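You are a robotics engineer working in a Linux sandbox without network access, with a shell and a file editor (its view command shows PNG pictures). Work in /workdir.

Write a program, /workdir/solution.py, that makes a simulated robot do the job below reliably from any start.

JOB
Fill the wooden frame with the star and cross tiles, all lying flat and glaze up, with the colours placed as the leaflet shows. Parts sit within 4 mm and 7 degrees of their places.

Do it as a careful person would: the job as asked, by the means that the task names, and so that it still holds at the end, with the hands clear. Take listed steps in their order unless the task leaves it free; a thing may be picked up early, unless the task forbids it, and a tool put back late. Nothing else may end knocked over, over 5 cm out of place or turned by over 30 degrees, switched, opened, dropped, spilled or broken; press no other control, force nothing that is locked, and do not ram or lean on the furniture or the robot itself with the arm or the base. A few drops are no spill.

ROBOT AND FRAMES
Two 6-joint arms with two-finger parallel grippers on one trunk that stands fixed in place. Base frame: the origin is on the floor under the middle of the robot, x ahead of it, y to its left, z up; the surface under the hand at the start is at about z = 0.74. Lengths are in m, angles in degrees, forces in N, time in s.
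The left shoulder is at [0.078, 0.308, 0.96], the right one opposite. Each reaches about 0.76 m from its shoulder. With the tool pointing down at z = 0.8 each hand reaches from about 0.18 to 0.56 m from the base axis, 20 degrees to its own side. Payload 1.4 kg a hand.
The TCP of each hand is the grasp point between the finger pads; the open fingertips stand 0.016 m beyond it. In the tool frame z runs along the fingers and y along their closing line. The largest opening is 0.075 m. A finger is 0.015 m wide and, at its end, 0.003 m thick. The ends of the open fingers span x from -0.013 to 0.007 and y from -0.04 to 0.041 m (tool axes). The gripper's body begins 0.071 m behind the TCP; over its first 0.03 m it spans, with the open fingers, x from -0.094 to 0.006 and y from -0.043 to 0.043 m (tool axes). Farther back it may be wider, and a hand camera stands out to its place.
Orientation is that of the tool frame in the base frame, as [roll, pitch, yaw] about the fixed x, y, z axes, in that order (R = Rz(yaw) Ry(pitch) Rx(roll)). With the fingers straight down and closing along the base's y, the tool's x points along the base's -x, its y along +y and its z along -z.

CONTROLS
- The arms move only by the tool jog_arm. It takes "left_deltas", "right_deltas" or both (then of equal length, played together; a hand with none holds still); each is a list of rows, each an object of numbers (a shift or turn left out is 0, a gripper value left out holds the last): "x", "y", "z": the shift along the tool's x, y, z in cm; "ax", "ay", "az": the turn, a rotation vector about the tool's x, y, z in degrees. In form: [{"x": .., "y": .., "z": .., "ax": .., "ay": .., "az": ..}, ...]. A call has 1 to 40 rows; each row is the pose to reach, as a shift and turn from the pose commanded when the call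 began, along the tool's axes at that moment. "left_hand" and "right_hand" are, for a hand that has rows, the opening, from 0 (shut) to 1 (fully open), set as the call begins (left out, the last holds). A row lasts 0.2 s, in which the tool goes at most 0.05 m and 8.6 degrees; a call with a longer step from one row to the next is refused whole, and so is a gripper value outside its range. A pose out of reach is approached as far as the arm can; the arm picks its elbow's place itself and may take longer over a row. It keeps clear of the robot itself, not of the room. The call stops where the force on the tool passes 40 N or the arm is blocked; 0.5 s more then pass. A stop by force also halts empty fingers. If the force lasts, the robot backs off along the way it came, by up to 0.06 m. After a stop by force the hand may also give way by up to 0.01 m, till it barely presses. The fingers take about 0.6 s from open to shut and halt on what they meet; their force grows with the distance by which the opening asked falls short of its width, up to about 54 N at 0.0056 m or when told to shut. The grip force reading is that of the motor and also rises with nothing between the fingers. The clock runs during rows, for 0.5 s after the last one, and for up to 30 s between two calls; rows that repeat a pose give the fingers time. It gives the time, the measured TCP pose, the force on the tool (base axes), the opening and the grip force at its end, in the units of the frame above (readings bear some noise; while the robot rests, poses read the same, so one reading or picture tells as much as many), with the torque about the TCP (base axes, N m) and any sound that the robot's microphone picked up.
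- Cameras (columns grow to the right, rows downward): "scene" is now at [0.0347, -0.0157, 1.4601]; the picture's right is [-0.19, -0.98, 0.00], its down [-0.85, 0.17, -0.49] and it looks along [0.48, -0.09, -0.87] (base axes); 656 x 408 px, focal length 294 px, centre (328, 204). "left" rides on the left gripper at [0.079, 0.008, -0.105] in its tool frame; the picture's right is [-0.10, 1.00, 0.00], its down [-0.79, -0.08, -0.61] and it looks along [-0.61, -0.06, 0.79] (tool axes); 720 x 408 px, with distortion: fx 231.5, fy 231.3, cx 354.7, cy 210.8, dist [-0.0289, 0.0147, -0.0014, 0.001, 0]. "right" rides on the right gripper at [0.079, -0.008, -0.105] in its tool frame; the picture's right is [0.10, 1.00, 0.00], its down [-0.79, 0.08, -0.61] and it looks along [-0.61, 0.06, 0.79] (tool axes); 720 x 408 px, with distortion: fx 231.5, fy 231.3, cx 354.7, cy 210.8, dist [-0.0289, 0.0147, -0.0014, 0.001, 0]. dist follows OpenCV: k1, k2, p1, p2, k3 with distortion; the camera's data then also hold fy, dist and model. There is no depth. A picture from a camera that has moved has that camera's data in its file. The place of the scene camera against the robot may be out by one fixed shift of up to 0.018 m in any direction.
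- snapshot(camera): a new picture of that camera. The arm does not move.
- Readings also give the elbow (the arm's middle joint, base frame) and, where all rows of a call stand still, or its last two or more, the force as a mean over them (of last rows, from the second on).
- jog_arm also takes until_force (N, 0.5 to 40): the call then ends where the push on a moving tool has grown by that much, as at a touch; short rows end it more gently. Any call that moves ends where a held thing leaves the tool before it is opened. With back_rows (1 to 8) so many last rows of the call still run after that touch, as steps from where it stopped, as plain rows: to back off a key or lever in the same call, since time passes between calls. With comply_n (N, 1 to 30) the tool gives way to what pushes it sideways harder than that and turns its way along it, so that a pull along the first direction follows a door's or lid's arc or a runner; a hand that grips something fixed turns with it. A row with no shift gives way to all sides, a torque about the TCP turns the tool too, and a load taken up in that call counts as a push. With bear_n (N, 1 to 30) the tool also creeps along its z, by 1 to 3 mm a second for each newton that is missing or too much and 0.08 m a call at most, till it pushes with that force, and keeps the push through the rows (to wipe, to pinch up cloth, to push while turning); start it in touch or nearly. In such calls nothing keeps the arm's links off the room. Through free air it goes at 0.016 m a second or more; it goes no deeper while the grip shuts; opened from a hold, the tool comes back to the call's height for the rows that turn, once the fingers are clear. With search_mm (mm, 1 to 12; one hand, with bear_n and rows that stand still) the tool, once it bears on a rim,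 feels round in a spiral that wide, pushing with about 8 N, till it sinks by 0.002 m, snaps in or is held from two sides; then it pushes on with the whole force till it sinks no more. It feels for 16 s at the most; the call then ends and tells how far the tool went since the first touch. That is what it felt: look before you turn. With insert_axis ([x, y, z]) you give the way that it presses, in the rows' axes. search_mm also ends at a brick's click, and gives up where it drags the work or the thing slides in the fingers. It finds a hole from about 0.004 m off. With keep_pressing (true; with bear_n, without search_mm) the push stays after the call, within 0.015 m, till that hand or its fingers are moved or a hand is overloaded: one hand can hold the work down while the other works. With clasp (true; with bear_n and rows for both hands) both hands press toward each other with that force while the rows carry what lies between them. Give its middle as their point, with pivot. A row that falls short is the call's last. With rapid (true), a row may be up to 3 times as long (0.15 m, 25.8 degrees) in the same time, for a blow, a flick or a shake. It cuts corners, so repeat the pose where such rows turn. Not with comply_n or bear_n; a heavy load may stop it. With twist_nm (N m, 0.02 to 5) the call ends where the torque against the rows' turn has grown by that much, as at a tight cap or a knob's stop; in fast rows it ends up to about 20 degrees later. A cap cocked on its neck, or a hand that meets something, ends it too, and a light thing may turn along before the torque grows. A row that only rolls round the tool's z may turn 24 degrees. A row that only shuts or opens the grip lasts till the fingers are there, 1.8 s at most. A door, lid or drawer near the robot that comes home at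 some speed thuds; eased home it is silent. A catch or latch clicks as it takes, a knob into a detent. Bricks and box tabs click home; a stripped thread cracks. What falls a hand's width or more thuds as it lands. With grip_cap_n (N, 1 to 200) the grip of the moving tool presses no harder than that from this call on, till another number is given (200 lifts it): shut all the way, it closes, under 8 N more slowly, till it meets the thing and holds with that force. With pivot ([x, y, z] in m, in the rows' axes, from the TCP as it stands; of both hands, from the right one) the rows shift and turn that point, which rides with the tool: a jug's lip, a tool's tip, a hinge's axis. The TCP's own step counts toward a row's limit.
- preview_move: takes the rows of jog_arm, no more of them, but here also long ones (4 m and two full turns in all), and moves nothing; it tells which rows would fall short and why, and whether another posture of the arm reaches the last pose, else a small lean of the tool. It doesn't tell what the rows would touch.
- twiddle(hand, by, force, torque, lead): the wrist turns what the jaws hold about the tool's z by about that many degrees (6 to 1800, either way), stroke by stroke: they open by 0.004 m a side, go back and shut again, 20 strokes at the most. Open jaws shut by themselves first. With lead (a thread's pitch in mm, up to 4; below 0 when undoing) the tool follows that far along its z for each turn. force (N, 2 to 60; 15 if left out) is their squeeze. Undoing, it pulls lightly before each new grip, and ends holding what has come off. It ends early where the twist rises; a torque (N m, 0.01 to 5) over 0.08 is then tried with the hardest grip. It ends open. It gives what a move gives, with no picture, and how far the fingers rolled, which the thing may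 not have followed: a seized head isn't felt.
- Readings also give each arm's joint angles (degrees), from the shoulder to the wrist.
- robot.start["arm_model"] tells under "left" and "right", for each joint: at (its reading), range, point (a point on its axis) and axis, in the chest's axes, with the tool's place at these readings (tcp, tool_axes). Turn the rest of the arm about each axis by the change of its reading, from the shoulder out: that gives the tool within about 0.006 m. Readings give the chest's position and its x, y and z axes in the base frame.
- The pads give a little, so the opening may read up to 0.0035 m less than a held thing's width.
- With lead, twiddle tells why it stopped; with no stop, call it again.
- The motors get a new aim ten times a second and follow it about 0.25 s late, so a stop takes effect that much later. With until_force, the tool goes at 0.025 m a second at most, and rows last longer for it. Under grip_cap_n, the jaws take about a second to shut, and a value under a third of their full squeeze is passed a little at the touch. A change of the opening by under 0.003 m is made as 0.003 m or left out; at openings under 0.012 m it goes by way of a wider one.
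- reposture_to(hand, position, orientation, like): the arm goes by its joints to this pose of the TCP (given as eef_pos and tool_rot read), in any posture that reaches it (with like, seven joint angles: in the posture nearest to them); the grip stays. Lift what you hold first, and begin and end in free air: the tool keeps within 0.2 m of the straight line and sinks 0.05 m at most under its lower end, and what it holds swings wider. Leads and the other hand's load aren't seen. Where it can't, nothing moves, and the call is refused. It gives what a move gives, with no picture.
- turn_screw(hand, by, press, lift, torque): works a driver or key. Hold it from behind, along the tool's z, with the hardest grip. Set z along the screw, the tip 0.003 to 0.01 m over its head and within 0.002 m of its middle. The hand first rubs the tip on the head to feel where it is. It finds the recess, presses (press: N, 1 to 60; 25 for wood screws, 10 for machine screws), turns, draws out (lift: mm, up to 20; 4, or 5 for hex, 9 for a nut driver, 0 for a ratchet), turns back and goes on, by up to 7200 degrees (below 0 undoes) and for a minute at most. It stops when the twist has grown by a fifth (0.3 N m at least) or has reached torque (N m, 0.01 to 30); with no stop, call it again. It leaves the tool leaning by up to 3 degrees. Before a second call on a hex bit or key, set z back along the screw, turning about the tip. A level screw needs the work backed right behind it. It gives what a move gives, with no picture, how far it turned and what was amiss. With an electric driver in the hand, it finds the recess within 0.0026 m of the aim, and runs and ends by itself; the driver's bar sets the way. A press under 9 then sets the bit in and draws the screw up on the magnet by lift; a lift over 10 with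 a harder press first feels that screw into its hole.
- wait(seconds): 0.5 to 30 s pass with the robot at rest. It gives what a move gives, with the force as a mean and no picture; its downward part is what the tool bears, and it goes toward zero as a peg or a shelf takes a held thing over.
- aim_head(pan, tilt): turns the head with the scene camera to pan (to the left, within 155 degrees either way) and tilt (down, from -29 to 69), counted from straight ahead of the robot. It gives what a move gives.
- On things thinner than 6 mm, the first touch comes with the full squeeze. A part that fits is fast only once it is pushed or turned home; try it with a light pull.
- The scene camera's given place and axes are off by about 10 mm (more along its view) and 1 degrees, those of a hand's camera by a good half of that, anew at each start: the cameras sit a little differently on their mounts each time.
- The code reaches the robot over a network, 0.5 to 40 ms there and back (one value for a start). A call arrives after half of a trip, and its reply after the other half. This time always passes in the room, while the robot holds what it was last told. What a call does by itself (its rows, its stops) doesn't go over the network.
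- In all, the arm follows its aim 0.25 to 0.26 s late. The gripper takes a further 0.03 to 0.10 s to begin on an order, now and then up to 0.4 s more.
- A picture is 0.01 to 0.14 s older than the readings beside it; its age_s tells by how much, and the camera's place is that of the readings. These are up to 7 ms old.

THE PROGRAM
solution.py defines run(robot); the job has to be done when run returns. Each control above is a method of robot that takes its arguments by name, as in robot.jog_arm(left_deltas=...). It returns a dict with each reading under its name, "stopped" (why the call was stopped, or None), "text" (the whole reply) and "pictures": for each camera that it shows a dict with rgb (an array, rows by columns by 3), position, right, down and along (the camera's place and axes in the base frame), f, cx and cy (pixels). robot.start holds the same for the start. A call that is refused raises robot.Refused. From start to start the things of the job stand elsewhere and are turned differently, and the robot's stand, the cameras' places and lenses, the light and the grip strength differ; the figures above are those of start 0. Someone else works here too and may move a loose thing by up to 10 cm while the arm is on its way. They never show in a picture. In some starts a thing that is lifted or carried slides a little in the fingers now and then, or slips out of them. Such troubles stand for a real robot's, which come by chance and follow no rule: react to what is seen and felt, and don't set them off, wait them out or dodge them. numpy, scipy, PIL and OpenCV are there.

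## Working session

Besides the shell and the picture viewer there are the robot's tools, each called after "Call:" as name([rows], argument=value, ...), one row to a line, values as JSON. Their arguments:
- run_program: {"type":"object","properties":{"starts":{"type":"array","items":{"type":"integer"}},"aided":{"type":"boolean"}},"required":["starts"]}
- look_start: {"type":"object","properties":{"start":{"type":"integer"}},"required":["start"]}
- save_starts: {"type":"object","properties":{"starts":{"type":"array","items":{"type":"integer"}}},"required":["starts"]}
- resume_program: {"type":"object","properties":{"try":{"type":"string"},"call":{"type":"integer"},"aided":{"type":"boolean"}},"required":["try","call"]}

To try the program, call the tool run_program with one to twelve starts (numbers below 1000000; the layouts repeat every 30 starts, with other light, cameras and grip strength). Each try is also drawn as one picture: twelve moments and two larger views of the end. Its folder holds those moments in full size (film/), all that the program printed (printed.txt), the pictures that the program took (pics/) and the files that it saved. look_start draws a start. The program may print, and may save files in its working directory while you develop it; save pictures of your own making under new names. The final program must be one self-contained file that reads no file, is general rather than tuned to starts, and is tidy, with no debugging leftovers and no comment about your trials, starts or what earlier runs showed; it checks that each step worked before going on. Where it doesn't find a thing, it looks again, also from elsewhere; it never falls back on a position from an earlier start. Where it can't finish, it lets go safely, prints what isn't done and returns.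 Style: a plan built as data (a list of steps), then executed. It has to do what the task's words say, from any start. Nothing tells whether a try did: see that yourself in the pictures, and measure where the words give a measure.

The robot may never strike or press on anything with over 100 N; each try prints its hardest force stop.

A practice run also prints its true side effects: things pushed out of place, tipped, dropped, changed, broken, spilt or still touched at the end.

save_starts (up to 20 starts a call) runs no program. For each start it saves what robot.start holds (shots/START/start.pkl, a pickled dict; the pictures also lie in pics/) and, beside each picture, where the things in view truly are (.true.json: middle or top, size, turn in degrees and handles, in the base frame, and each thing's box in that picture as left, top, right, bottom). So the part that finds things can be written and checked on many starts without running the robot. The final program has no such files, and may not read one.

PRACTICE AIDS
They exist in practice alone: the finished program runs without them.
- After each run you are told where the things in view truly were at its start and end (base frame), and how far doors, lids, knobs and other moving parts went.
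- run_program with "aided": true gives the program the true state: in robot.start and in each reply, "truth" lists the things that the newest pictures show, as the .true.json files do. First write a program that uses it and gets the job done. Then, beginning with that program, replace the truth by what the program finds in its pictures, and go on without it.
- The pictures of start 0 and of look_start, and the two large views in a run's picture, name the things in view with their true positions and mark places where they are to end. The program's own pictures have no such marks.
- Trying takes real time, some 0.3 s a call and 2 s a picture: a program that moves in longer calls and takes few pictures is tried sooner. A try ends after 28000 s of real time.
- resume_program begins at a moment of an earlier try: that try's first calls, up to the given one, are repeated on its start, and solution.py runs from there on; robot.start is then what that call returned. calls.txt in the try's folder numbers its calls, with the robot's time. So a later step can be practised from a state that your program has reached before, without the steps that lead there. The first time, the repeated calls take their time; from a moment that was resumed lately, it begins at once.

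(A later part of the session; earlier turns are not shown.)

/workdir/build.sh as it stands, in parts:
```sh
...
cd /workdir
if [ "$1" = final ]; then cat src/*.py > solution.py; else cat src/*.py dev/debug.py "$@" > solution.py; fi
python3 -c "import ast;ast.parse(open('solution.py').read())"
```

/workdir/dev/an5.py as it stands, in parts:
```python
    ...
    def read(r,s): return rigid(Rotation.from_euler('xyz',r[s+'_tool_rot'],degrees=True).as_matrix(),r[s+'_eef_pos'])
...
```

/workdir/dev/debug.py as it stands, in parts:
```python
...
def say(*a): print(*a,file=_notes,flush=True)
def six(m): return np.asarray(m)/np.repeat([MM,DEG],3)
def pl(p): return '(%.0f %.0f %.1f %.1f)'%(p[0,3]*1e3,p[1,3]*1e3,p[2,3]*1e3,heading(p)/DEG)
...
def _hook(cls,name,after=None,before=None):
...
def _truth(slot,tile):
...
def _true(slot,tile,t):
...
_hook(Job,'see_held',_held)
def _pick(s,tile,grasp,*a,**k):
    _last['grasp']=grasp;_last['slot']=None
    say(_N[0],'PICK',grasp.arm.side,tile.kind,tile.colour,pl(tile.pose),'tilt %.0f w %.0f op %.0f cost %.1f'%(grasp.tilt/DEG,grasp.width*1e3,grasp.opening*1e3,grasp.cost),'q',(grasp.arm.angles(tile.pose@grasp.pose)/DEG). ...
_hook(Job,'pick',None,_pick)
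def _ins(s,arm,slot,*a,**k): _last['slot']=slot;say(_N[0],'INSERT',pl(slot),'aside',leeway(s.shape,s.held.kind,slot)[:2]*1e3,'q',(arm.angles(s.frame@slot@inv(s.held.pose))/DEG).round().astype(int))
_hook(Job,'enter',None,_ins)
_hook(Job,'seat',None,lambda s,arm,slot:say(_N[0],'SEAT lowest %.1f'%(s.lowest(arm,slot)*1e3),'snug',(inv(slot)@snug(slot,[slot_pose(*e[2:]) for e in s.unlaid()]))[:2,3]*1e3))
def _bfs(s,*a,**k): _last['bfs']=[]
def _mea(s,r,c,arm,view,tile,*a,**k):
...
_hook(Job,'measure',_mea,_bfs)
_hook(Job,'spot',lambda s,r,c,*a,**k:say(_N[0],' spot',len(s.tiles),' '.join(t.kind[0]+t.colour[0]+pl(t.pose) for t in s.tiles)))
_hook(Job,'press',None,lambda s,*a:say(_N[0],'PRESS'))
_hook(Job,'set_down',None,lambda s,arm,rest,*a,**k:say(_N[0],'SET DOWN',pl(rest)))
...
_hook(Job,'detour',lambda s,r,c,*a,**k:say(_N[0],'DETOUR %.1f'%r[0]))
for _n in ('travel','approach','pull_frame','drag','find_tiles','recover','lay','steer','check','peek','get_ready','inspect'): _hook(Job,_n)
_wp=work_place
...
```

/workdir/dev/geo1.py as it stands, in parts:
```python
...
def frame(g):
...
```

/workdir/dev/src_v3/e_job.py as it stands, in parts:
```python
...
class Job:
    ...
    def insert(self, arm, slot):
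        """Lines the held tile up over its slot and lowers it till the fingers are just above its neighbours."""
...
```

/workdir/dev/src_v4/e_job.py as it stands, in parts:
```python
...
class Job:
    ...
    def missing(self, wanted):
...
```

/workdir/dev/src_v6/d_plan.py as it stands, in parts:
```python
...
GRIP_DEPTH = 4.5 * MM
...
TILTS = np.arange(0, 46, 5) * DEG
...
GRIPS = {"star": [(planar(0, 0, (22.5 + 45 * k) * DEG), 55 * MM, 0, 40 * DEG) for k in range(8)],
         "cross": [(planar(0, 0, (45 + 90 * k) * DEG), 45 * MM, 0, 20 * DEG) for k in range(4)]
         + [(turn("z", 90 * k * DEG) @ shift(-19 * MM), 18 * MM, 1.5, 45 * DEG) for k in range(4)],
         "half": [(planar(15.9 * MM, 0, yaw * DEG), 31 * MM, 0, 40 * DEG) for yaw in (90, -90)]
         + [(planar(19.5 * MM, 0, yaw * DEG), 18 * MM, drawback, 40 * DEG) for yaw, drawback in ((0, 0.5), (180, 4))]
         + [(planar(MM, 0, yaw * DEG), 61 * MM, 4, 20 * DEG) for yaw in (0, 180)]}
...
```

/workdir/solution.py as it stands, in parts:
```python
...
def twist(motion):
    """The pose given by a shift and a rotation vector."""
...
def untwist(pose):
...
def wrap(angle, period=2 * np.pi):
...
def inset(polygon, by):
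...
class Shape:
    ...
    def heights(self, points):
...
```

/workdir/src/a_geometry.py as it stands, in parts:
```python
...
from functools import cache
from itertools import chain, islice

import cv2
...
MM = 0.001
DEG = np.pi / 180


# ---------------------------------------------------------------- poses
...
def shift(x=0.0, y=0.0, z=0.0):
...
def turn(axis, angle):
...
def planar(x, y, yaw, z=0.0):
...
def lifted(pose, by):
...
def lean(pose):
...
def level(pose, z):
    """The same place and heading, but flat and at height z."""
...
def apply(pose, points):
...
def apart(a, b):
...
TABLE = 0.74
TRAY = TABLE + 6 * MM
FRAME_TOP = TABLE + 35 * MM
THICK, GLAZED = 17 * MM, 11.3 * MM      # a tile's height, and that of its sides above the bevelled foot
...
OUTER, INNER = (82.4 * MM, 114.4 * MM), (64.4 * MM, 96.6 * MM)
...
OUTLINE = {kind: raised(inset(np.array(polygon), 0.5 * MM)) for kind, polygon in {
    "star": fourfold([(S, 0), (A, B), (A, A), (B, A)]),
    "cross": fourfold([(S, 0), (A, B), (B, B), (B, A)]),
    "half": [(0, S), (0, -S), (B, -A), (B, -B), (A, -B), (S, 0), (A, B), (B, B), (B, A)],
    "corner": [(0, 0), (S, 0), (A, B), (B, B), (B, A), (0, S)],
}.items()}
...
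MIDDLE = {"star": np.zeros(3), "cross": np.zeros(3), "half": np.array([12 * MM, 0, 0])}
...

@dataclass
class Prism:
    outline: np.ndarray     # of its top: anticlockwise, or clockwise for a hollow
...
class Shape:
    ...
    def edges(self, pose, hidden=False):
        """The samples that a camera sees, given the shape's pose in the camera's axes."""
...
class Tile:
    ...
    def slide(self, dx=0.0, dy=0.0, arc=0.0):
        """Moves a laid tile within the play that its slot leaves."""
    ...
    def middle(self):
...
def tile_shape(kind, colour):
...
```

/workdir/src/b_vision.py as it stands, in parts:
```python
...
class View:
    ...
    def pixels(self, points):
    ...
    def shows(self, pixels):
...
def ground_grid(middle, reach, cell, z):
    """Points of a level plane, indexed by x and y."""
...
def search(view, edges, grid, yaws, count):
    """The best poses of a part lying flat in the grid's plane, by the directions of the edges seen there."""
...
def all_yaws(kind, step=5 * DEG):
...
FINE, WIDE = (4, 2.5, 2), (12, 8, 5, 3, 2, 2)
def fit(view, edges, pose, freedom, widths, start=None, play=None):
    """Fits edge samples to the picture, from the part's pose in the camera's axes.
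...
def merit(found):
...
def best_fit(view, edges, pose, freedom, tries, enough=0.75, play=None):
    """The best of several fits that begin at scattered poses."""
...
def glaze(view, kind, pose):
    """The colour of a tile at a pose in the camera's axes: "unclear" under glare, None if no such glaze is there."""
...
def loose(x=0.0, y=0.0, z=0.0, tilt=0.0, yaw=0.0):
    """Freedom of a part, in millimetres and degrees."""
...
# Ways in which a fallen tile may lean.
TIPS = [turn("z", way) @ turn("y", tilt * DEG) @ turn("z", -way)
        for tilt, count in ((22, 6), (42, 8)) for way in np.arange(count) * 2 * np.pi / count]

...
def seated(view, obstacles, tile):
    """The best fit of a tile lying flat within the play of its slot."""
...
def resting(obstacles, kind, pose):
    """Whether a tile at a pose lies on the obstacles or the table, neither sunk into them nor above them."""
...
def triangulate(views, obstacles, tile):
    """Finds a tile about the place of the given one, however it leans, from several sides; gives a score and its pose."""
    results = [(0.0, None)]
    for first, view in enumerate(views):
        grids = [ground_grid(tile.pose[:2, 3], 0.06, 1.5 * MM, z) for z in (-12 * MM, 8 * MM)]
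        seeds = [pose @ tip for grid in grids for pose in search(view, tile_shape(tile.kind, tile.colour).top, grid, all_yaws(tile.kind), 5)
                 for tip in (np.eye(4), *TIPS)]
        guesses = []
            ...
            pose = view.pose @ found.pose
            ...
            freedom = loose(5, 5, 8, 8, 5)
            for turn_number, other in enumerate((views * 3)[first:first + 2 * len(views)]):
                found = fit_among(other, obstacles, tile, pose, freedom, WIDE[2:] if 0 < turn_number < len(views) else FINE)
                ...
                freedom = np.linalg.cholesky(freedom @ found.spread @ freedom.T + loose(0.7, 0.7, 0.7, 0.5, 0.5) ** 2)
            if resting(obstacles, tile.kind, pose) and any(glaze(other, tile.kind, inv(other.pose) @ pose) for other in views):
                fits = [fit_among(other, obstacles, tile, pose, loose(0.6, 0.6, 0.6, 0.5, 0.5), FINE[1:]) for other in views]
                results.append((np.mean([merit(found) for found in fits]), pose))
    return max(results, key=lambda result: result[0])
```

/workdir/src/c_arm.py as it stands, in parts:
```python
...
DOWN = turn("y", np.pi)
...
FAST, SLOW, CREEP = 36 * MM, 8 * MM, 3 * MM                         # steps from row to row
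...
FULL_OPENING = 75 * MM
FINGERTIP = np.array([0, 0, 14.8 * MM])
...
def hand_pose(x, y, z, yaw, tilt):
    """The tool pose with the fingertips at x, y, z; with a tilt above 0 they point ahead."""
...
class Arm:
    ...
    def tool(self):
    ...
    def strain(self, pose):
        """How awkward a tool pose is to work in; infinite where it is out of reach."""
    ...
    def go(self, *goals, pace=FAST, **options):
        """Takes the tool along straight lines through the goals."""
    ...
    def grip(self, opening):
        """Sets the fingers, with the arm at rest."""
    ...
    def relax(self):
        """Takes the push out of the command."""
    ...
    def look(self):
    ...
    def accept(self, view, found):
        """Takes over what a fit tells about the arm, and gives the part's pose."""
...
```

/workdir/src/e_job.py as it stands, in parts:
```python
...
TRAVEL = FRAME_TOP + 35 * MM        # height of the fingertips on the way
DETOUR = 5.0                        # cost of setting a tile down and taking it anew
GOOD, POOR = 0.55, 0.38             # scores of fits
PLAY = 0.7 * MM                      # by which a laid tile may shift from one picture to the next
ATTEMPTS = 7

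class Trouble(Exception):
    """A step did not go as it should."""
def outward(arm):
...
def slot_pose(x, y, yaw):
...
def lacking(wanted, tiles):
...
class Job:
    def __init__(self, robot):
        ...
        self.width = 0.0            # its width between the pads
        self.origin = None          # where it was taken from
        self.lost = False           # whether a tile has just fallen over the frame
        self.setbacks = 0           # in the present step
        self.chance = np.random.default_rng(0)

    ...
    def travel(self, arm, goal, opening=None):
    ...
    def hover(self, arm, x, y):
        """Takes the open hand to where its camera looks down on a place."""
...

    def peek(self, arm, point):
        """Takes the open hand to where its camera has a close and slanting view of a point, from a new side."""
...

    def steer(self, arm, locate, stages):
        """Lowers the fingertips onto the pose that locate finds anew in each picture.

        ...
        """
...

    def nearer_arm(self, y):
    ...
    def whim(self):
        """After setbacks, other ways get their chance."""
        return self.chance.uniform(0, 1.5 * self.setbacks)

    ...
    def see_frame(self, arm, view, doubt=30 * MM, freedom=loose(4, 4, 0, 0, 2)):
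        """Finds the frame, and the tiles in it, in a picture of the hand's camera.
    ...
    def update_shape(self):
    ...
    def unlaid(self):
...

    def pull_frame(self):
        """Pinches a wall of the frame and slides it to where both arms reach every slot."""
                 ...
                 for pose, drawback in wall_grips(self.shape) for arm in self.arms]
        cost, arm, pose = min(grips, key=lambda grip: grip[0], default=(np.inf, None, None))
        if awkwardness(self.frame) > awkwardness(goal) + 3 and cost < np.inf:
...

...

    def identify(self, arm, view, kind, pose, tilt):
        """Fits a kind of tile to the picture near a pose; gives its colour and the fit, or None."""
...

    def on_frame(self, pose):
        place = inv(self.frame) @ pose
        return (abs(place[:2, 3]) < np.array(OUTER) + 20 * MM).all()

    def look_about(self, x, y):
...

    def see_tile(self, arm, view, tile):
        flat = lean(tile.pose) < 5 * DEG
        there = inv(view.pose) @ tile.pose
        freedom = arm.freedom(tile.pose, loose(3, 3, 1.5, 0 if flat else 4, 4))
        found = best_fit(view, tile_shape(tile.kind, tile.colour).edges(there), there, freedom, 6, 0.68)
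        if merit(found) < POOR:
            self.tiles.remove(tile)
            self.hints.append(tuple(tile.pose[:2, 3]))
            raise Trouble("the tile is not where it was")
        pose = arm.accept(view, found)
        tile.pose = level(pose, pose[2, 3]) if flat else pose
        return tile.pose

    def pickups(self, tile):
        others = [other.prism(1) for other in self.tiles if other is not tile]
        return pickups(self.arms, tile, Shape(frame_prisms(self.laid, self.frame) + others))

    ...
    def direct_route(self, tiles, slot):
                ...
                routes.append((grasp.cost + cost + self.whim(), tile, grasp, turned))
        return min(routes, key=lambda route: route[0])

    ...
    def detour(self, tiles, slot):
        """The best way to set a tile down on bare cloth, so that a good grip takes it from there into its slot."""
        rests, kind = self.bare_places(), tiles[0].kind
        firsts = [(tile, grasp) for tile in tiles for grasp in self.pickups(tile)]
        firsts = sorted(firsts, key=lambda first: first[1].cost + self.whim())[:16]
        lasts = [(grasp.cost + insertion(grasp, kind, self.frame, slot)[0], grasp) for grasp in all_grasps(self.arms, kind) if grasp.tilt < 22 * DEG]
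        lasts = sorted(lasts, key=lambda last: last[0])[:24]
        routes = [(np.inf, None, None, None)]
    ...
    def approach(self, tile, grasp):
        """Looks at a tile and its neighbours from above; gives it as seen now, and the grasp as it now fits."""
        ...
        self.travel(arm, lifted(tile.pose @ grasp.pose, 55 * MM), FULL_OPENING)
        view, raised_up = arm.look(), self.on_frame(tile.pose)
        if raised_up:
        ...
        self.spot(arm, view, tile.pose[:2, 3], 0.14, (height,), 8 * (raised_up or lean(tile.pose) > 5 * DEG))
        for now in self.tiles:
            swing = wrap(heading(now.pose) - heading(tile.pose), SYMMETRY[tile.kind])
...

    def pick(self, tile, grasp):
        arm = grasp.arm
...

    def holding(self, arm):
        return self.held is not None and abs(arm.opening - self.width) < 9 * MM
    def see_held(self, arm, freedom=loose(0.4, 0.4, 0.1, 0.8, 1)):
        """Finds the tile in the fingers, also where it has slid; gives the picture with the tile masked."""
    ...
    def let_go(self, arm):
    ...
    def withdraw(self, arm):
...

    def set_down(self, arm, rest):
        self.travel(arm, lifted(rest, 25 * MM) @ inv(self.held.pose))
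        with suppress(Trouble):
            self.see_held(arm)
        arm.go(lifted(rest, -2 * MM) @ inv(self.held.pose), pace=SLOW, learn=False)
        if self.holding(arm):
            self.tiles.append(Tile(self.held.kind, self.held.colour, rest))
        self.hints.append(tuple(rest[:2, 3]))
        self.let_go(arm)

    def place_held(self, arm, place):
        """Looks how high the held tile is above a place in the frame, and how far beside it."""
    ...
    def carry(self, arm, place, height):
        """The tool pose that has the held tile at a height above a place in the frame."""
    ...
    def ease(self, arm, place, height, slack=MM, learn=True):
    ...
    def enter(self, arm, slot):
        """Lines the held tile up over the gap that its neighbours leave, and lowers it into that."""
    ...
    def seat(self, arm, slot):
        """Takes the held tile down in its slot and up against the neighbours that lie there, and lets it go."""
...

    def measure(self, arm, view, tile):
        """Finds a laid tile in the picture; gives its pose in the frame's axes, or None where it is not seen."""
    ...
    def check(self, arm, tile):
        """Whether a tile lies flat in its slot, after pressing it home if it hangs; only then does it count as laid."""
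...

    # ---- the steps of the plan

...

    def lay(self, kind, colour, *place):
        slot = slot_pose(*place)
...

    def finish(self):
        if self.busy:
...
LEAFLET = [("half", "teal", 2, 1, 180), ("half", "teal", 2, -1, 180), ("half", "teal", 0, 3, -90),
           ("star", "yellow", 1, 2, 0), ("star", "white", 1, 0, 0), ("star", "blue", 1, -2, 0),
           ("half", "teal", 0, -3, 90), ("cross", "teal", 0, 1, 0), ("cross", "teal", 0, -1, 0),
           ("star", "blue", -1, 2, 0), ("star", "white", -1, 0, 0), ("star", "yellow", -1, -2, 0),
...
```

```bash
cd /workdir; python3 - <<'EOF'
import re
p='src/e_job.py';s=open(p).read()
def sub(a,b,cnt=1):
    global s
    assert s.count(a)>=1,a
    s=s.replace(a,b) if cnt==0 else s.replace(a,b,1)
def between(start,end,new):
    global s
    i=s.index(start);j=s.index(end,i);s=s[:i]+new+s[j:]

sub('''PLAY = 0.7 * MM                      # by which a laid tile may shift from one picture to the next
ATTEMPTS = 7''','''FLAT = {"star": 0.41, "cross": 0.37, "half": 0.49}      # scores that part tiles lying in their slots from those that hang
PLAY = 0.7 * MM                     # by which a laid tile may shift from one picture to the next
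ATTEMPTS = 10''')
sub('''        self.origin = None          # where it was taken from
        self.lost = False           # whether a tile has just fallen over the frame
''','''        self.rest = None            # where it can be set down
''')
between('    def peek(','    def steer(','''    def frame_view(self, arm):
        """A picture of the hand's camera, with its pose in the frame's axes."""
        view = arm.look()
        self.see_frame(arm, view)
        view.pose = inv(self.frame) @ view.pose
        return view

    def glances(self, point):
        """Close and slanting pictures of a point of the frame, each from a new side."""
        yaws = []
        while True:
            options = []
            for arm, yaw, tilt in product(self.arms, np.arange(-90, 91, 15) * DEG, (0, 10 * DEG)):
                pose = planar(*apply(self.frame, point)[:2], yaw, FRAME_TOP) @ hand_pose(-0.035, 0, 0.045, 0, tilt)
                novelty = min([1] + [abs(yaw - other) for other in yaws])
                options.append((arm.strain(pose) + 2 * (arm is not self.busy) - 5 * novelty - 3 * tilt + self.chance.uniform(), arm, yaw, pose))
            cost, arm, yaw, pose = min(options, key=first)
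            if cost == np.inf:
                raise Trouble("the place cannot be looked at")
            yaws.append(yaw)
            self.travel(arm, pose, FULL_OPENING)
            yield self.frame_view(arm)

''')
sub('return self.chance.uniform(0, 1.5 * self.setbacks)','return self.chance.uniform(0, 1.5 * min(self.setbacks, 4))')
sub('''    def pull_frame(self):''','''    def on_frame(self, pose):
        return by_frame(inv(self.frame) @ pose)

    def pull_frame(self):''')

between('    def identify(','    def see_tile(','''    def missing(self):
        """The tiles that are neither laid nor known to lie clear of the frame."""
        return lacking(self.unlaid(), self.tiles)

    def identify(self, arm, view, kind, pose):
        """Fits a kind of tile to the picture near a pose; gives its colour and the fit, or None."""
        known = [tile.colour for tile in self.tiles if tile.kind == kind and apart(tile.pose, pose) < 20 * MM]
        there, fitted, found = inv(view.pose) @ pose, None, None
        for _ in range(2):
            colour = glaze(view, kind, found.pose if found else there)
            colour = known[0] if known and colour in (None, "unclear") else colour
            if colour in (None, fitted):
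                break
            freedom = arm.freedom(pose, loose(5, 5, 4, 0, 5))
            fitted, found = colour, best_fit(view, tile_shape(kind, colour).edges(there), there, freedom, 0)
        return (colour, found) if colour and found.seen > 0.65 and merit(found) > (POOR if known else 0.48) else None

    def spot(self, arm, view, middle, reach, height):
        """Brings the list of loose tiles up to date with what a picture shows about a place."""
        grid, finds = ground_grid(middle, reach, 1.5 * MM, height), []
        for kind in GRIPS:
            for pose in search(view, tile_shape(kind, "white" if kind == "star" else "teal").top, grid, all_yaws(kind), 12):
                if not self.on_frame(pose) and (result := self.identify(arm, view, kind, pose)):
                    colour, found = result
                    whole = kind != "half" and colour != "unclear" and found.seen > 0.9
                    finds.append((merit(found) + 0.1 * whole, kind, colour, found))
        finds.sort(key=first, reverse=True)
        if finds and merit(finds[0][3]) > GOOD:
            arm.accept(view, finds[0][3])
        fresh = []
        for _, kind, colour, found in finds:
            pose = view.pose @ found.pose
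            if all(apart(pose, other.pose) > 27 * MM for other in fresh):
                fresh.append(Tile(kind, colour, level(pose, pose[2, 3])))

        def outdated(old):
            in_sight = view.shows(view.pixels(apply(old.pose, OUTLINE[old.kind]))[None]).all()
            near = abs(old.pose[:2, 3] - middle).max() < reach - 10 * MM and norm(old.pose[:3, 3] - view.pose[:3, 3]) < 0.25
            return in_sight and near or any(apart(old.pose, tile.pose) < 30 * MM for tile in fresh)

        self.tiles = fresh + [old for old in self.tiles if not outdated(old)]

    def spot_tipped(self, view, middle):
        """A missing tile that leans on something about a place, or None."""
        def vacant(pose):
            return not self.on_frame(pose) and all(apart(pose, tile.pose) > 15 * MM for tile in self.tiles)

        grid, finds = ground_grid(middle, 0.1, 1.5 * MM, TRAY + THICK + 5 * MM), [(GOOD, None)]
        for kind, colour in self.missing():
            shape = tile_shape(kind, colour)
            for pose, tip in product(islice(filter(vacant, search(view, shape.top, grid, all_yaws(kind), 30)), 8), TIPS):
                there = inv(view.pose) @ pose @ tip
                found = fit(view, shape.edges(there), there, loose(4, 4, 4, 8, 8), WIDE)
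                if vacant(view.pose @ found.pose) and glaze(view, kind, found.pose) in (colour, "unclear"):
                    finds.append((merit(found), Tile(kind, colour, view.pose @ found.pose)))
        return max(finds, key=first)[1]

    def hunt(self, point):
        """A missing tile that lies astray about a point of the frame, or None; one that is in its slot counts as laid."""
        views, finds = list(islice(self.glances(point), 3)), [(0.5, None)]
        for kind, colour, *place in self.unlaid():
            tile = Tile(kind, colour, slot_pose(*place), slot_pose(*place))
            if (kind, colour) in self.missing() and norm(tile.middle - point) < 60 * MM:
                self.check(tile, views, np.inf)
        for kind, colour in self.missing():
            score, pose = triangulate(views, self.shape, Tile(kind, colour, shift(*point)))
            finds.append((score, Tile(kind, colour, self.frame @ pose)))
        return max(finds, key=first)[1]

    def look_about(self, x, y):
        """Looks for the missing tiles about a place; gives one that lies astray, or None."""
        if self.on_frame(shift(x, y)):
            stray = self.hunt(apply(inv(self.frame), np.array([x, y, FRAME_TOP])))
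            if stray or not self.missing():
                return stray
        arm = self.nearer_arm(y)
        self.hover(arm, x, y)
        view = arm.look()
        if apart(shift(x, y), self.frame) < 0.17:
            self.see_frame(arm, view)
        self.spot(arm, view, (x, y), 0.2, TRAY + THICK)
        return self.spot_tipped(view, (x, y)) if self.setbacks else None

    def find_tiles(self, wanted):
        """Looks from one place after another, the likeliest first, until all the wanted tiles lie ready."""
        x0, y0 = self.home[:2, 3]
        trays = [(np.clip(x0, 0.46, 0.56) + dx, y0 + side * dy) for dx, dy in ((-0.04, 0.3), (0.05, 0.27), (-0.07, 0.38)) for side in (1, -1)]
        inside = [apply(self.frame, np.array([x, y, 0]))[:2] for x in (1.4 * S, -1.4 * S) for y in (-2.6 * S, 0, 2.6 * S)]
        elsewhere = [(x, y) for y in (0.48, 0.3, 0.1, -0.1, -0.3, -0.48) for x in (0.3, 0.43, 0.56)[::1 if y in (0.48, 0.1, -0.3) else -1]]
        places, self.hints = self.hints + trays + inside + elsewhere, []
        while places and lacking([entry for entry in wanted if entry in self.unlaid()], self.tiles):
            stray = None
            with suppress(Trouble):
                stray = self.look_about(*places.pop(0))
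            if stray:
                self.hints = [stray.middle[:2]]
                self.rescue(stray)
                self.hints = []

''')
between('    def see_tile(','    def pickups(','''    def see_tile(self, arm, view, tile):
        there = inv(view.pose) @ tile.pose
        freedom = arm.freedom(tile.pose, loose(3, 3, 1.5, 4 * tile.tipped, 4))
        found = best_fit(view, tile_shape(tile.kind, tile.colour).edges(there), there, freedom, 6, 0.68)
        if merit(found) < POOR:
            self.forget(tile)
            raise Trouble("the tile is not where it was")
        pose = arm.accept(view, found)
        tile.pose = pose if tile.tipped else level(pose, pose[2, 3])
        return tile.pose

    def forget(self, tile):
        self.tiles = [other for other in self.tiles if other is not tile]
        self.hints.append(tile.middle[:2])

''')
between('        view, raised_up = arm.look()','        for now in self.tiles:','''        self.spot(arm, arm.look(), tile.pose[:2, 3], 0.14, np.clip(tile.pose[2, 3], TABLE + THICK, TRAY + THICK))
''')
sub('''        self.hints.append(tuple(tile.pose[:2, 3]))
        raise Trouble("things have changed''','''        self.hints.append(tile.middle[:2])
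        raise Trouble("things have changed''')
between('    def pick(','    def holding(','''    def grab(self, tile, grasp, locate):
        """Brings the fingers down round a tile, whose pose locate finds in each picture, and shuts them."""
        arm = grasp.arm
        arm.go(lifted(tile.pose @ grasp.pose, GRIP_DEPTH + 8 * MM), pace=SLOW, opening=grasp.opening)
        stages = [(GRIP_DEPTH + 5 * MM, max((grasp.opening - grasp.width) / 6, 1.2 * MM), 6 * MM), (0, 1.8 * MM, 1.3 * MM)]
        self.steer(arm, lambda view: locate(arm, view, tile) @ grasp.pose, stages)
        arm.grip(0)
        self.tiles = [other for other in self.tiles if other is not tile]
        self.hold, self.width = inv(arm.tool) @ tile.pose, grasp.width
        self.held = Tile(tile.kind, tile.colour, self.hold)

    def pick(self, tile, grasp):
        arm = grasp.arm
        tile, grasp = self.approach(tile, grasp)
        self.grab(tile, grasp, self.see_tile)
        self.rest = tile.pose
        self.see_held(arm, loose(1.5, 1.5, 0.25, 0.7, 4))
        self.hold = self.held.pose
        arm.go(lifted(arm.tool, 28 * MM), pace=2 * SLOW, rest=0)

''')
between('    def set_down(','    def place_held(','''    def set_down(self, arm, rest):
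        self.travel(arm, lifted(rest, 25 * MM) @ inv(self.held.pose))
        with suppress(Trouble):
            self.see_held(arm)
        arm.go(lifted(rest, -2 * MM) @ inv(self.held.pose), pace=SLOW, learn=False)
        if self.holding(arm):
            self.tiles.append(replace(self.held, pose=rest))
        self.hints.append(rest[:2, 3])
        self.let_go(arm)

''')
between('    def measure(','    # ---- the steps of the plan','''    def check(self, tile, views, enough=0.12):
        """Whether the pictures show a tile flat in its slot; only then does it count as laid."""
        self.laid = [other for other in self.laid if other is not tile]
        self.update_shape()
        evidence = 0.0
        for view in islice(views, 5):
            found = seated(view, self.shape, tile)
            if found.seen > 0.7:
                glazed = glaze(view, tile.kind, found.pose) in (tile.colour, "unclear")
                evidence += merit(found) - FLAT[tile.kind] - 0.15 * (not glazed)
                if merit(found) > GOOD:
                    tile.pose = view.pose @ found.pose
            if abs(evidence) > enough:
                break
        if evidence > 0:
            tile.slide()
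            self.laid.append(tile)
            self.update_shape()
        return evidence > 0

    def confirm(self, tile, views):
        """Checks a tile in the given pictures, and in closer ones while these leave doubt."""
        hints, self.hints = self.hints, [apply(self.frame, tile.middle)[:2]] + self.hints
        if not self.check(tile, chain(views, self.glances(tile.middle))):
            raise Trouble("the tile does not lie flat")
        self.hints = hints

    # ---- setting things right

    def shove(self, point, way):
        """Sets the fingertips on a point of a tile on the frame, and rubs it in a direction."""
        hands = [(arm, hand_pose(*apply(self.frame, point), yaw * DEG, tilt))
                 for arm, yaw, tilt in product(self.arms, range(-60, 61, 15), TILTS[:5])]
        cost, arm, hand = min(((arm.strain(hand) + lean(hand @ DOWN), arm, hand) for arm, hand in hands), key=first)
        if cost == np.inf:
            raise Trouble("the tile is out of reach")
        self.travel(arm, lifted(hand, 30 * MM), 8 * MM)
        hand, way = inv(self.frame) @ hand, way * [1, 1, 0] * 10 * MM / max(norm(way[:2]), 0.1 * MM)
        self.steer(arm, lambda view: self.see_frame(arm, view) @ hand, [(8 * MM, 3 * MM, 3 * MM)])
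        strokes = [np.zeros(3), *(apply(turn("z", angle * DEG), way) for angle in (0, 50, -50, 0))]
        arm.go(*(self.frame @ shift(x, y, -4 * MM - point[2] / 3) @ hand for x, y, _ in strokes), pace=CREEP, learn=False)
        self.withdraw(arm)

    def make_room(self, slot):
        """Shoves the laid tiles that have crept into an empty slot back out of it."""
        for tile in self.laid:
            away = tile.slot[:3, 3] - slot[:3, 3]
            crept = (apply(tile.slot, OUTLINE[tile.kind]) - apply(tile.pose, OUTLINE[tile.kind])) @ away / norm(away)
            if norm(away) < 1.5 * S and crept.max() > 1.2 * MM:
                self.shove(tile.middle, away)

    def rescue(self, tile):
        """Takes a tile that lies on the frame, or leans on something, to bare cloth."""
        place = inv(self.frame) @ tile.pose
        slots = [slot_pose(*entry[2:]) for entry in self.unlaid() if entry[:2] == (tile.kind, tile.colour)]
        slot = min(slots, key=lambda slot: apart(slot, place))
        cost, _, grasp, self.rest = self.detour([tile], slot)
        if cost == np.inf or by_frame(place) and self.setbacks % 4 == 3:
            top, foot = apply(place, MIDDLE[tile.kind] - [(0, 0, 0), (0, 0, 2.5 * THICK)])
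            self.shove(top, apply(slot, MIDDLE[tile.kind]) - foot)
            raise Trouble("a tile lies astray")

        def locate(arm, view, tile):
            tile.pose = self.see_frame(arm, view) @ place if by_frame(place) else self.see_tile(arm, view, tile)
            return tile.pose

        arm = grasp.arm
        self.travel(arm, lifted(tile.pose @ grasp.pose, 55 * MM), FULL_OPENING)
        locate(arm, arm.look(), tile)
        self.grab(tile, grasp, locate)
        arm.go(lifted(arm.tool, 28 * MM), pace=SLOW, rest=0)
        if not self.holding(arm):
            raise Trouble("the tile is not in the hand")
        self.set_down(arm, self.rest)

    def recover(self):
        """Gets the hand empty and clear after a setback."""
        if arm := self.busy:
            arm.relax()
            if self.holding(arm):
                arm.go(lifted(arm.tool, 25 * MM), pace=SLOW, rest=0)
                return self.set_down(arm, self.rest)
            if self.held:
                self.hints.insert(0, arm.tool[:2, 3])
            self.let_go(arm)

''')
between('    def lay(','    def finish(','''    def lay(self, *entry):
        slot = slot_pose(*entry[2:])
        if entry in self.unlaid() and (self.setbacks > 2 or apart(self.placed, self.frame) > 50 * MM):
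            self.pull_frame()
        self.find_tiles(LEAFLET if self.setbacks else [entry])
        if entry not in self.unlaid():
            return
        if self.setbacks > 1:
            self.make_room(slot)
        for detours in range(3):
            tiles = [tile for tile in self.tiles if (tile.kind, tile.colour) == entry[:2]]
            if not tiles:
                raise Trouble("no such tile is found")
            cost, tile, grasp, turned = self.direct_route(tiles, slot)
            if cost > DETOUR + 4 + 1.5 * self.setbacks + 3 * detours and (detour := self.detour(tiles, slot))[0] < cost:
                self.pick(*detour[1:3])
                self.set_down(self.busy, detour[3])
            elif cost < np.inf:
                break
        else:
            raise Trouble("the tile cannot be taken to its slot")
        self.pick(tile, grasp)
        self.enter(self.busy, turned)
        self.confirm(self.seat(self.busy, turned), map(self.frame_view, [self.busy]))

    def inspect(self):
        """Looks at all the tiles in the frame once more; those that are amiss are laid anew."""
        for entry in self.unlaid():
            self.lay(*entry)
        views = []
        for arm in self.arms:
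            self.hover(arm, *apply(self.frame, np.array([0, outward(arm) * S, 0]))[:2])
            views.append(self.frame_view(arm))
        for tile in list(self.laid):
            self.confirm(tile, views)

''')
s=s.replace('key=lambda route: route[0]','key=first').replace('key=lambda grip: grip[0]','key=first').replace('key=lambda last: last[0]','key=first')
sub('''        firsts = [(tile, grasp) for tile in tiles for grasp in self.pickups(tile)]
        firsts = sorted(firsts, key=lambda first: first[1].cost + self.whim())[:16]''','''        firsts = [(tile, grasp) for tile in tiles for grasp in self.pickups(tile)]
        firsts = sorted(firsts, key=lambda option: option[1].cost + self.whim())[:16]''')
open(p,'w').write(s)

p='src/a_geometry.py';s=open(p).read()
sub('from itertools import chain, islice\n','from itertools import chain, islice, product\nfrom operator import itemgetter\n')
sub('DEG = np.pi / 180\n','DEG = np.pi / 180\nfirst = itemgetter(0)\n')
sub('''@dataclass
class Prism:''','''def by_frame(pose):
    """Whether a tile, at a pose in the frame's axes, is in the frame or near enough to lean on it."""
    return (abs(pose[:2, 3]) < np.array(OUTER) + 28 * MM).all()


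@dataclass
class Prism:''')
open(p,'w').write(s)

p='src/b_vision.py';s=open(p).read()
sub('''TIPS = [turn("z", way) @ turn("y", tilt * DEG) @ turn("z", -way)
        for tilt, count in ((22, 6), (42, 8))''','''TIPS = [turn("z", way) @ turn("y", tilt * DEG) @ turn("z", -way)
        for tilt, count in ((0, 1), (22, 6), (42, 8))''')
sub('for tip in (np.eye(4), *TIPS)]','for tip in TIPS]')
sub('results = [(0.0, None)]','results = [(0.0, tile.pose)]')
sub('for first, view in enumerate(views):','for lead, view in enumerate(views):')
sub('(views * 3)[first:first + 2 * len(views)]','(views * 3)[lead:lead + 2 * len(views)]')
sub('if resting(obstacles, tile.kind, pose) and any(','if by_frame(pose) and resting(obstacles, tile.kind, pose) and any(')
sub('key=lambda result: result[0]','key=first')
open(p,'w').write(s)
EOF
grep -n "first" src/c_arm.py; cat dev/lib.py | head -60
```

```text
146:        for first in range(0, len(rows), 40):
147:            motions = [untwist(inv(self.aim) @ row) * np.repeat([100, 1 / DEG], 3) for row in rows[first:first + 40]]
153:            self.aim = rows[first:first + 40][-1]
import json,glob,pickle,sys,os,time
def src(*names):
    return '\n'.join(open('/workdir/src/'+f).read() for f in sorted(os.listdir('/workdir/src')) if f.endswith('.py') and (not names or f[0] in names))
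exec(src(*os.environ.get('PARTS','')))
np.set_printoptions(precision=2,suppress=True,linewidth=200)
def load(f):
    d=json.load(open(f.replace('.png','.json')));d['rgb']=cv2.imread(f)[:,:,::-1].copy();return View(d)
def overlay(v,items,sc=2,box=None,flip=True):
    im=cv2.resize(v.image[:,:,::-1].astype(np.uint8),None,fx=sc,fy=sc,interpolation=cv2.INTER_CUBIC);allp=[]
    for edges,pose,col in items:
        px=v.project(apply(pose,edges[:,:3]));ok=v.shows(px[None])[0];allp.append(px)
        for p,o in zip(px,ok):
            cv2.circle(im,tuple(((p+.5)*sc*16-8).astype(int).tolist()),int(6*sc) if o else 6,col if o else (128,128,128),-1,cv2.LINE_AA,4)
    if isinstance(box,str):
        a=np.vstack(allp);box=np.r_[np.maximum(a.min(0)-20,0),a.max(0)+20]
    if box is not None:
        b=(np.array(box)*sc).astype(int);im=im[b[1]:b[3],b[0]:b[2]]
    return im[::-1,::-1].copy() if flip else im
def label(im,t): cv2.putText(im,t,(4,16),0,.5,(0,0,0),3);cv2.putText(im,t,(4,16),0,.5,(0,255,255),1);return im
def sheet(ims,f,cols=2):
    h=max(i.shape[0] for i in ims);w=max(i.shape[1] for i in ims)
    ims=[np.pad(i,((0,h-i.shape[0]),(0,w-i.shape[1]),(0,0))) for i in ims]
    while len(ims)%cols: ims.append(np.zeros_like(ims[0]))
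    cv2.imwrite(f,np.vstack([np.hstack(ims[i:i+cols]) for i in range(0,len(ims),cols)]))
def runlog(run):
    run=glob.glob(f'/workdir/runs/{run}*')[0];L,F=pickle.load(open(run+'/log.pkl','rb'))
    files=[f for f in sorted(glob.glob(run+'/pics/*.png'),key=lambda f:int(f.split('/')[-1].split('_')[0])) if not f.split('/')[-1].startswith('000_')]
    ns=[n for n,l in enumerate(L) if l[0]=='snapshot']
    return L,F,dict(zip(ns,files))
```

```bash
cd /workdir; python3 - <<'EOF'
def sub(a,b):
    global s
    assert s.count(a)>=1,a
    s=s.replace(a,b,1)
def between(start,end,new):
    global s
    i=s.index(start);j=s.index(end,i);s=s[:i]+new+s[j:]
p='src/e_job.py';s=open(p).read()
between('        places, self.hints = self.hints + trays','    def see_tile(','''        places = trays + inside + elsewhere
        while places and lacking([entry for entry in wanted if entry in self.unlaid()], self.tiles):
            stray = None
            with suppress(Trouble):
                stray = self.look_about(*(self.hints or places).pop(0))
            if stray:
                self.hints.insert(0, stray.middle[:2])
                self.rescue(stray)
        self.hints = []

''')
sub('''        if self.holding(arm):
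            self.tiles.append(replace(self.held, pose=rest))
        self.hints.append(rest[:2, 3])
''','''        self.tiles.append(replace(self.held, pose=rest))
''')
open(p,'w').write(s)
p='src/c_arm.py';s=open(p).read()
s=s.replace('for first in range(0, len(rows), 40)','for start in range(0, len(rows), 40)').replace('rows[first:first + 40]','rows[start:start + 40]')
open(p,'w').write(s)

p='dev/debug.py';s=open(p).read()
between('def _bfs(s','_hook(Job,\'spot\'','''_seated=seated
def seated(view,obstacles,tile):
    f=_seated(view,obstacles,tile);_last['ev'].append('%.2f%s%s'%(merit(f)-FLAT[tile.kind],'' if glaze(view,tile.kind,f.pose) in (tile.colour,'unclear') else 'n','' if f.seen>.7 else '?'))
    _FITS.append(dict(n=view.n,kind='laid',pose=f.pose,score=f.score,edges=f.edges.astype(np.float16),tile=(tile.kind,tile.colour),slot=tile.slot,cam=view.pose,true=_truth(tile.slot,tile)));return f
_hook(Arm,'look',lambda s,r,c:setattr(r,'n',_N[0]))
def _chk(s,r,c,tile,views,*a):
    t=_truth(tile.slot,tile);ok=None if t is None else abs(t[2])<1.5 and t[3]<3 and norm(t[:2])<6
    say(_N[0],' check' if r and ok is not False and len(_last['ev'])<2 or (a and not r and not ok) else 'CHECK',tile.kind,pl(tile.slot),r,' '.join(_last['ev']),six(untwist(inv(tile.slot)@tile.pose))[[0,1,5]],_true(tile.slot,tile,'T'),'WRONG' if ok is not None and ok!=r else '')
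_hook(Job,'check',_chk,lambda s,*a:_last.update(ev=[]))
def _near(job,tile):
    T=_last.get('truth') or [];fr=[t for t in T if t['name']=='tile frame']
    name={'half':'half cross tile','cross':'cross tile'}.get(tile.kind,tile.colour+' star tile');ys=[t for t in T if t['name']==name]
    if not ys: return ''
    f=planar(*fr[0]['centre'][:2],wrap((fr[0]['yaw']+90)*DEG,np.pi),FRAME_TOP)@inv(job.frame) if fr and job.on_frame(tile.pose) else np.eye(4)
    c=apply(f@tile.pose,np.array([15.9*MM*(tile.kind=='half'),0,-8.5*MM]));y=min(ys,key=lambda t:norm(t['centre']-c))
    return 'err %s tilt %.0f true %.0f'%((c-y['centre'])*1e3,lean(tile.pose)/DEG,y['tilt'])
_tri=triangulate
def triangulate(views,obstacles,tile):
    sc,pose=_tri(views,obstacles,tile);say(_N[0],'TRIANGULATE',tile.kind,tile.colour,'%.2f'%sc,pl(pose),'lean %.0f'%(lean(pose)/DEG))
    for v in views: _FITS.append(dict(n=v.n,kind='bad',pose=inv(v.pose)@pose,score=sc,edges=tile_shape(tile.kind,tile.colour).edges(inv(v.pose)@pose).astype(np.float16)))
    return sc,pose
_hook(Job,'look_about',None,lambda s,x,y:say(_N[0],'LOOK %.0f %.0f'%(x*1e3,y*1e3),'missing',dict(s.missing()) if len(s.missing())<3 else ''))
def _res(s,tile): say(_N[0],'RESCUE',tile.kind,tile.colour,pl(tile.pose),_near(s,tile))
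_hook(Job,'rescue',None,_res)
''')
between('def _pick(s','def _ins(','''def _pick(s,tile,grasp,*a,**k):
    _last['grasp']=grasp;_last['slot']=None
    say(_N[0],'GRAB',grasp.arm.side,tile.kind,tile.colour,pl(tile.pose),'tilt %.0f w %.0f op %.0f cost %.1f'%(grasp.tilt/DEG,grasp.width*1e3,grasp.opening*1e3,grasp.cost))
_hook(Job,'grab',None,_pick)
''')
sub("_hook(Job,'press',None,lambda s,*a:say(_N[0],'PRESS'))","_hook(Job,'shove',None,lambda s,p,w:say(_N[0],'SHOVE',p*1e3,w*1e3))")
sub("'check','peek',","'confirm','hunt','pick',")
open(p,'w').write(s)
EOF
cat > dev/x6.py <<'EOF'

# ---- fault injection: tiles are let go beside their slots, or on the way
_inj=np.random.default_rng();_hit=set()
_enter,_seat=Job.enter,Job.seat
def enter(s,arm,slot):
    key=tuple(slot[:2,3].round(3));u=_inj.uniform() if key not in _hit else 1;s.injected=u<BESIDE
    _hit.add(key)
    if BESIDE<u<BESIDE+DROP:
        f=_inj.uniform(0,1.25);goal=s.carry(arm,slot,THICK+25*MM);a,b=[lifted(p,max(0,TRAVEL-apply(p,FINGERTIP)[2])) for p in (arm.tool,goal)]
        at=a@twist(untwist(inv(a)@b)*min(f,1))
        say(_N[0],'INJECT drop',s.held.kind,s.held.colour,'%.2f'%f,pl(at))
        arm.go(a,at,rest=0);arm.go(a@twist(untwist(inv(a)@b)*min(f+.04,1)),opening=arm.opening+8*MM,rest=3);arm.grip(0)
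        raise Trouble('dropped')
    if not s.injected: return _enter(s,arm,slot)
    _last['slot']=slot
    for k in range(200):
        a=_inj.uniform(0,6.3);r=_inj.uniform(3.5,5.5)*MM;place=slot@planar(r*np.cos(a),r*np.sin(a),_inj.normal()*3*DEG)
        if (s.shape.heights(apply(place,inset(OUTLINE[s.held.kind][:,:2],2*MM)@np.eye(2,3)))[:,0]>-9*MM).any(): break
    say(_N[0],'INJECT',s.held.kind,pl(slot),six(untwist(inv(slot)@place)))
    s.travel(arm,s.carry(arm,place,THICK+25*MM));s.place_held(arm,place)
    arm.go(s.carry(arm,place,THICK+5*MM),pace=SLOW);s.place_held(arm,place);s.ease(arm,place,THICK+1*MM);s.place_held(arm,place)
def seat(s,arm,slot):
    if not s.injected: return _seat(s,arm,slot)
    tile=replace(s.held,pose=slot,slot=slot);s.let_go(arm);return tile
Job.enter,Job.seat=enter,seat
BESIDE,DROP=.15,.2
EOF
./build.sh dev/x6.py; python3 -m pyflakes solution.py 2>/dev/null | head -20; grep -n "origin\|self.lost\|astray\|peek\|measure" src/e_job.py
```

```text
268:        """A missing tile that lies astray about a point of the frame, or None; one that is in its slot counts as laid."""
280:        """Looks for the missing tiles about a place; gives one that lies astray, or None."""
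573:            raise Trouble("a tile lies astray")
```

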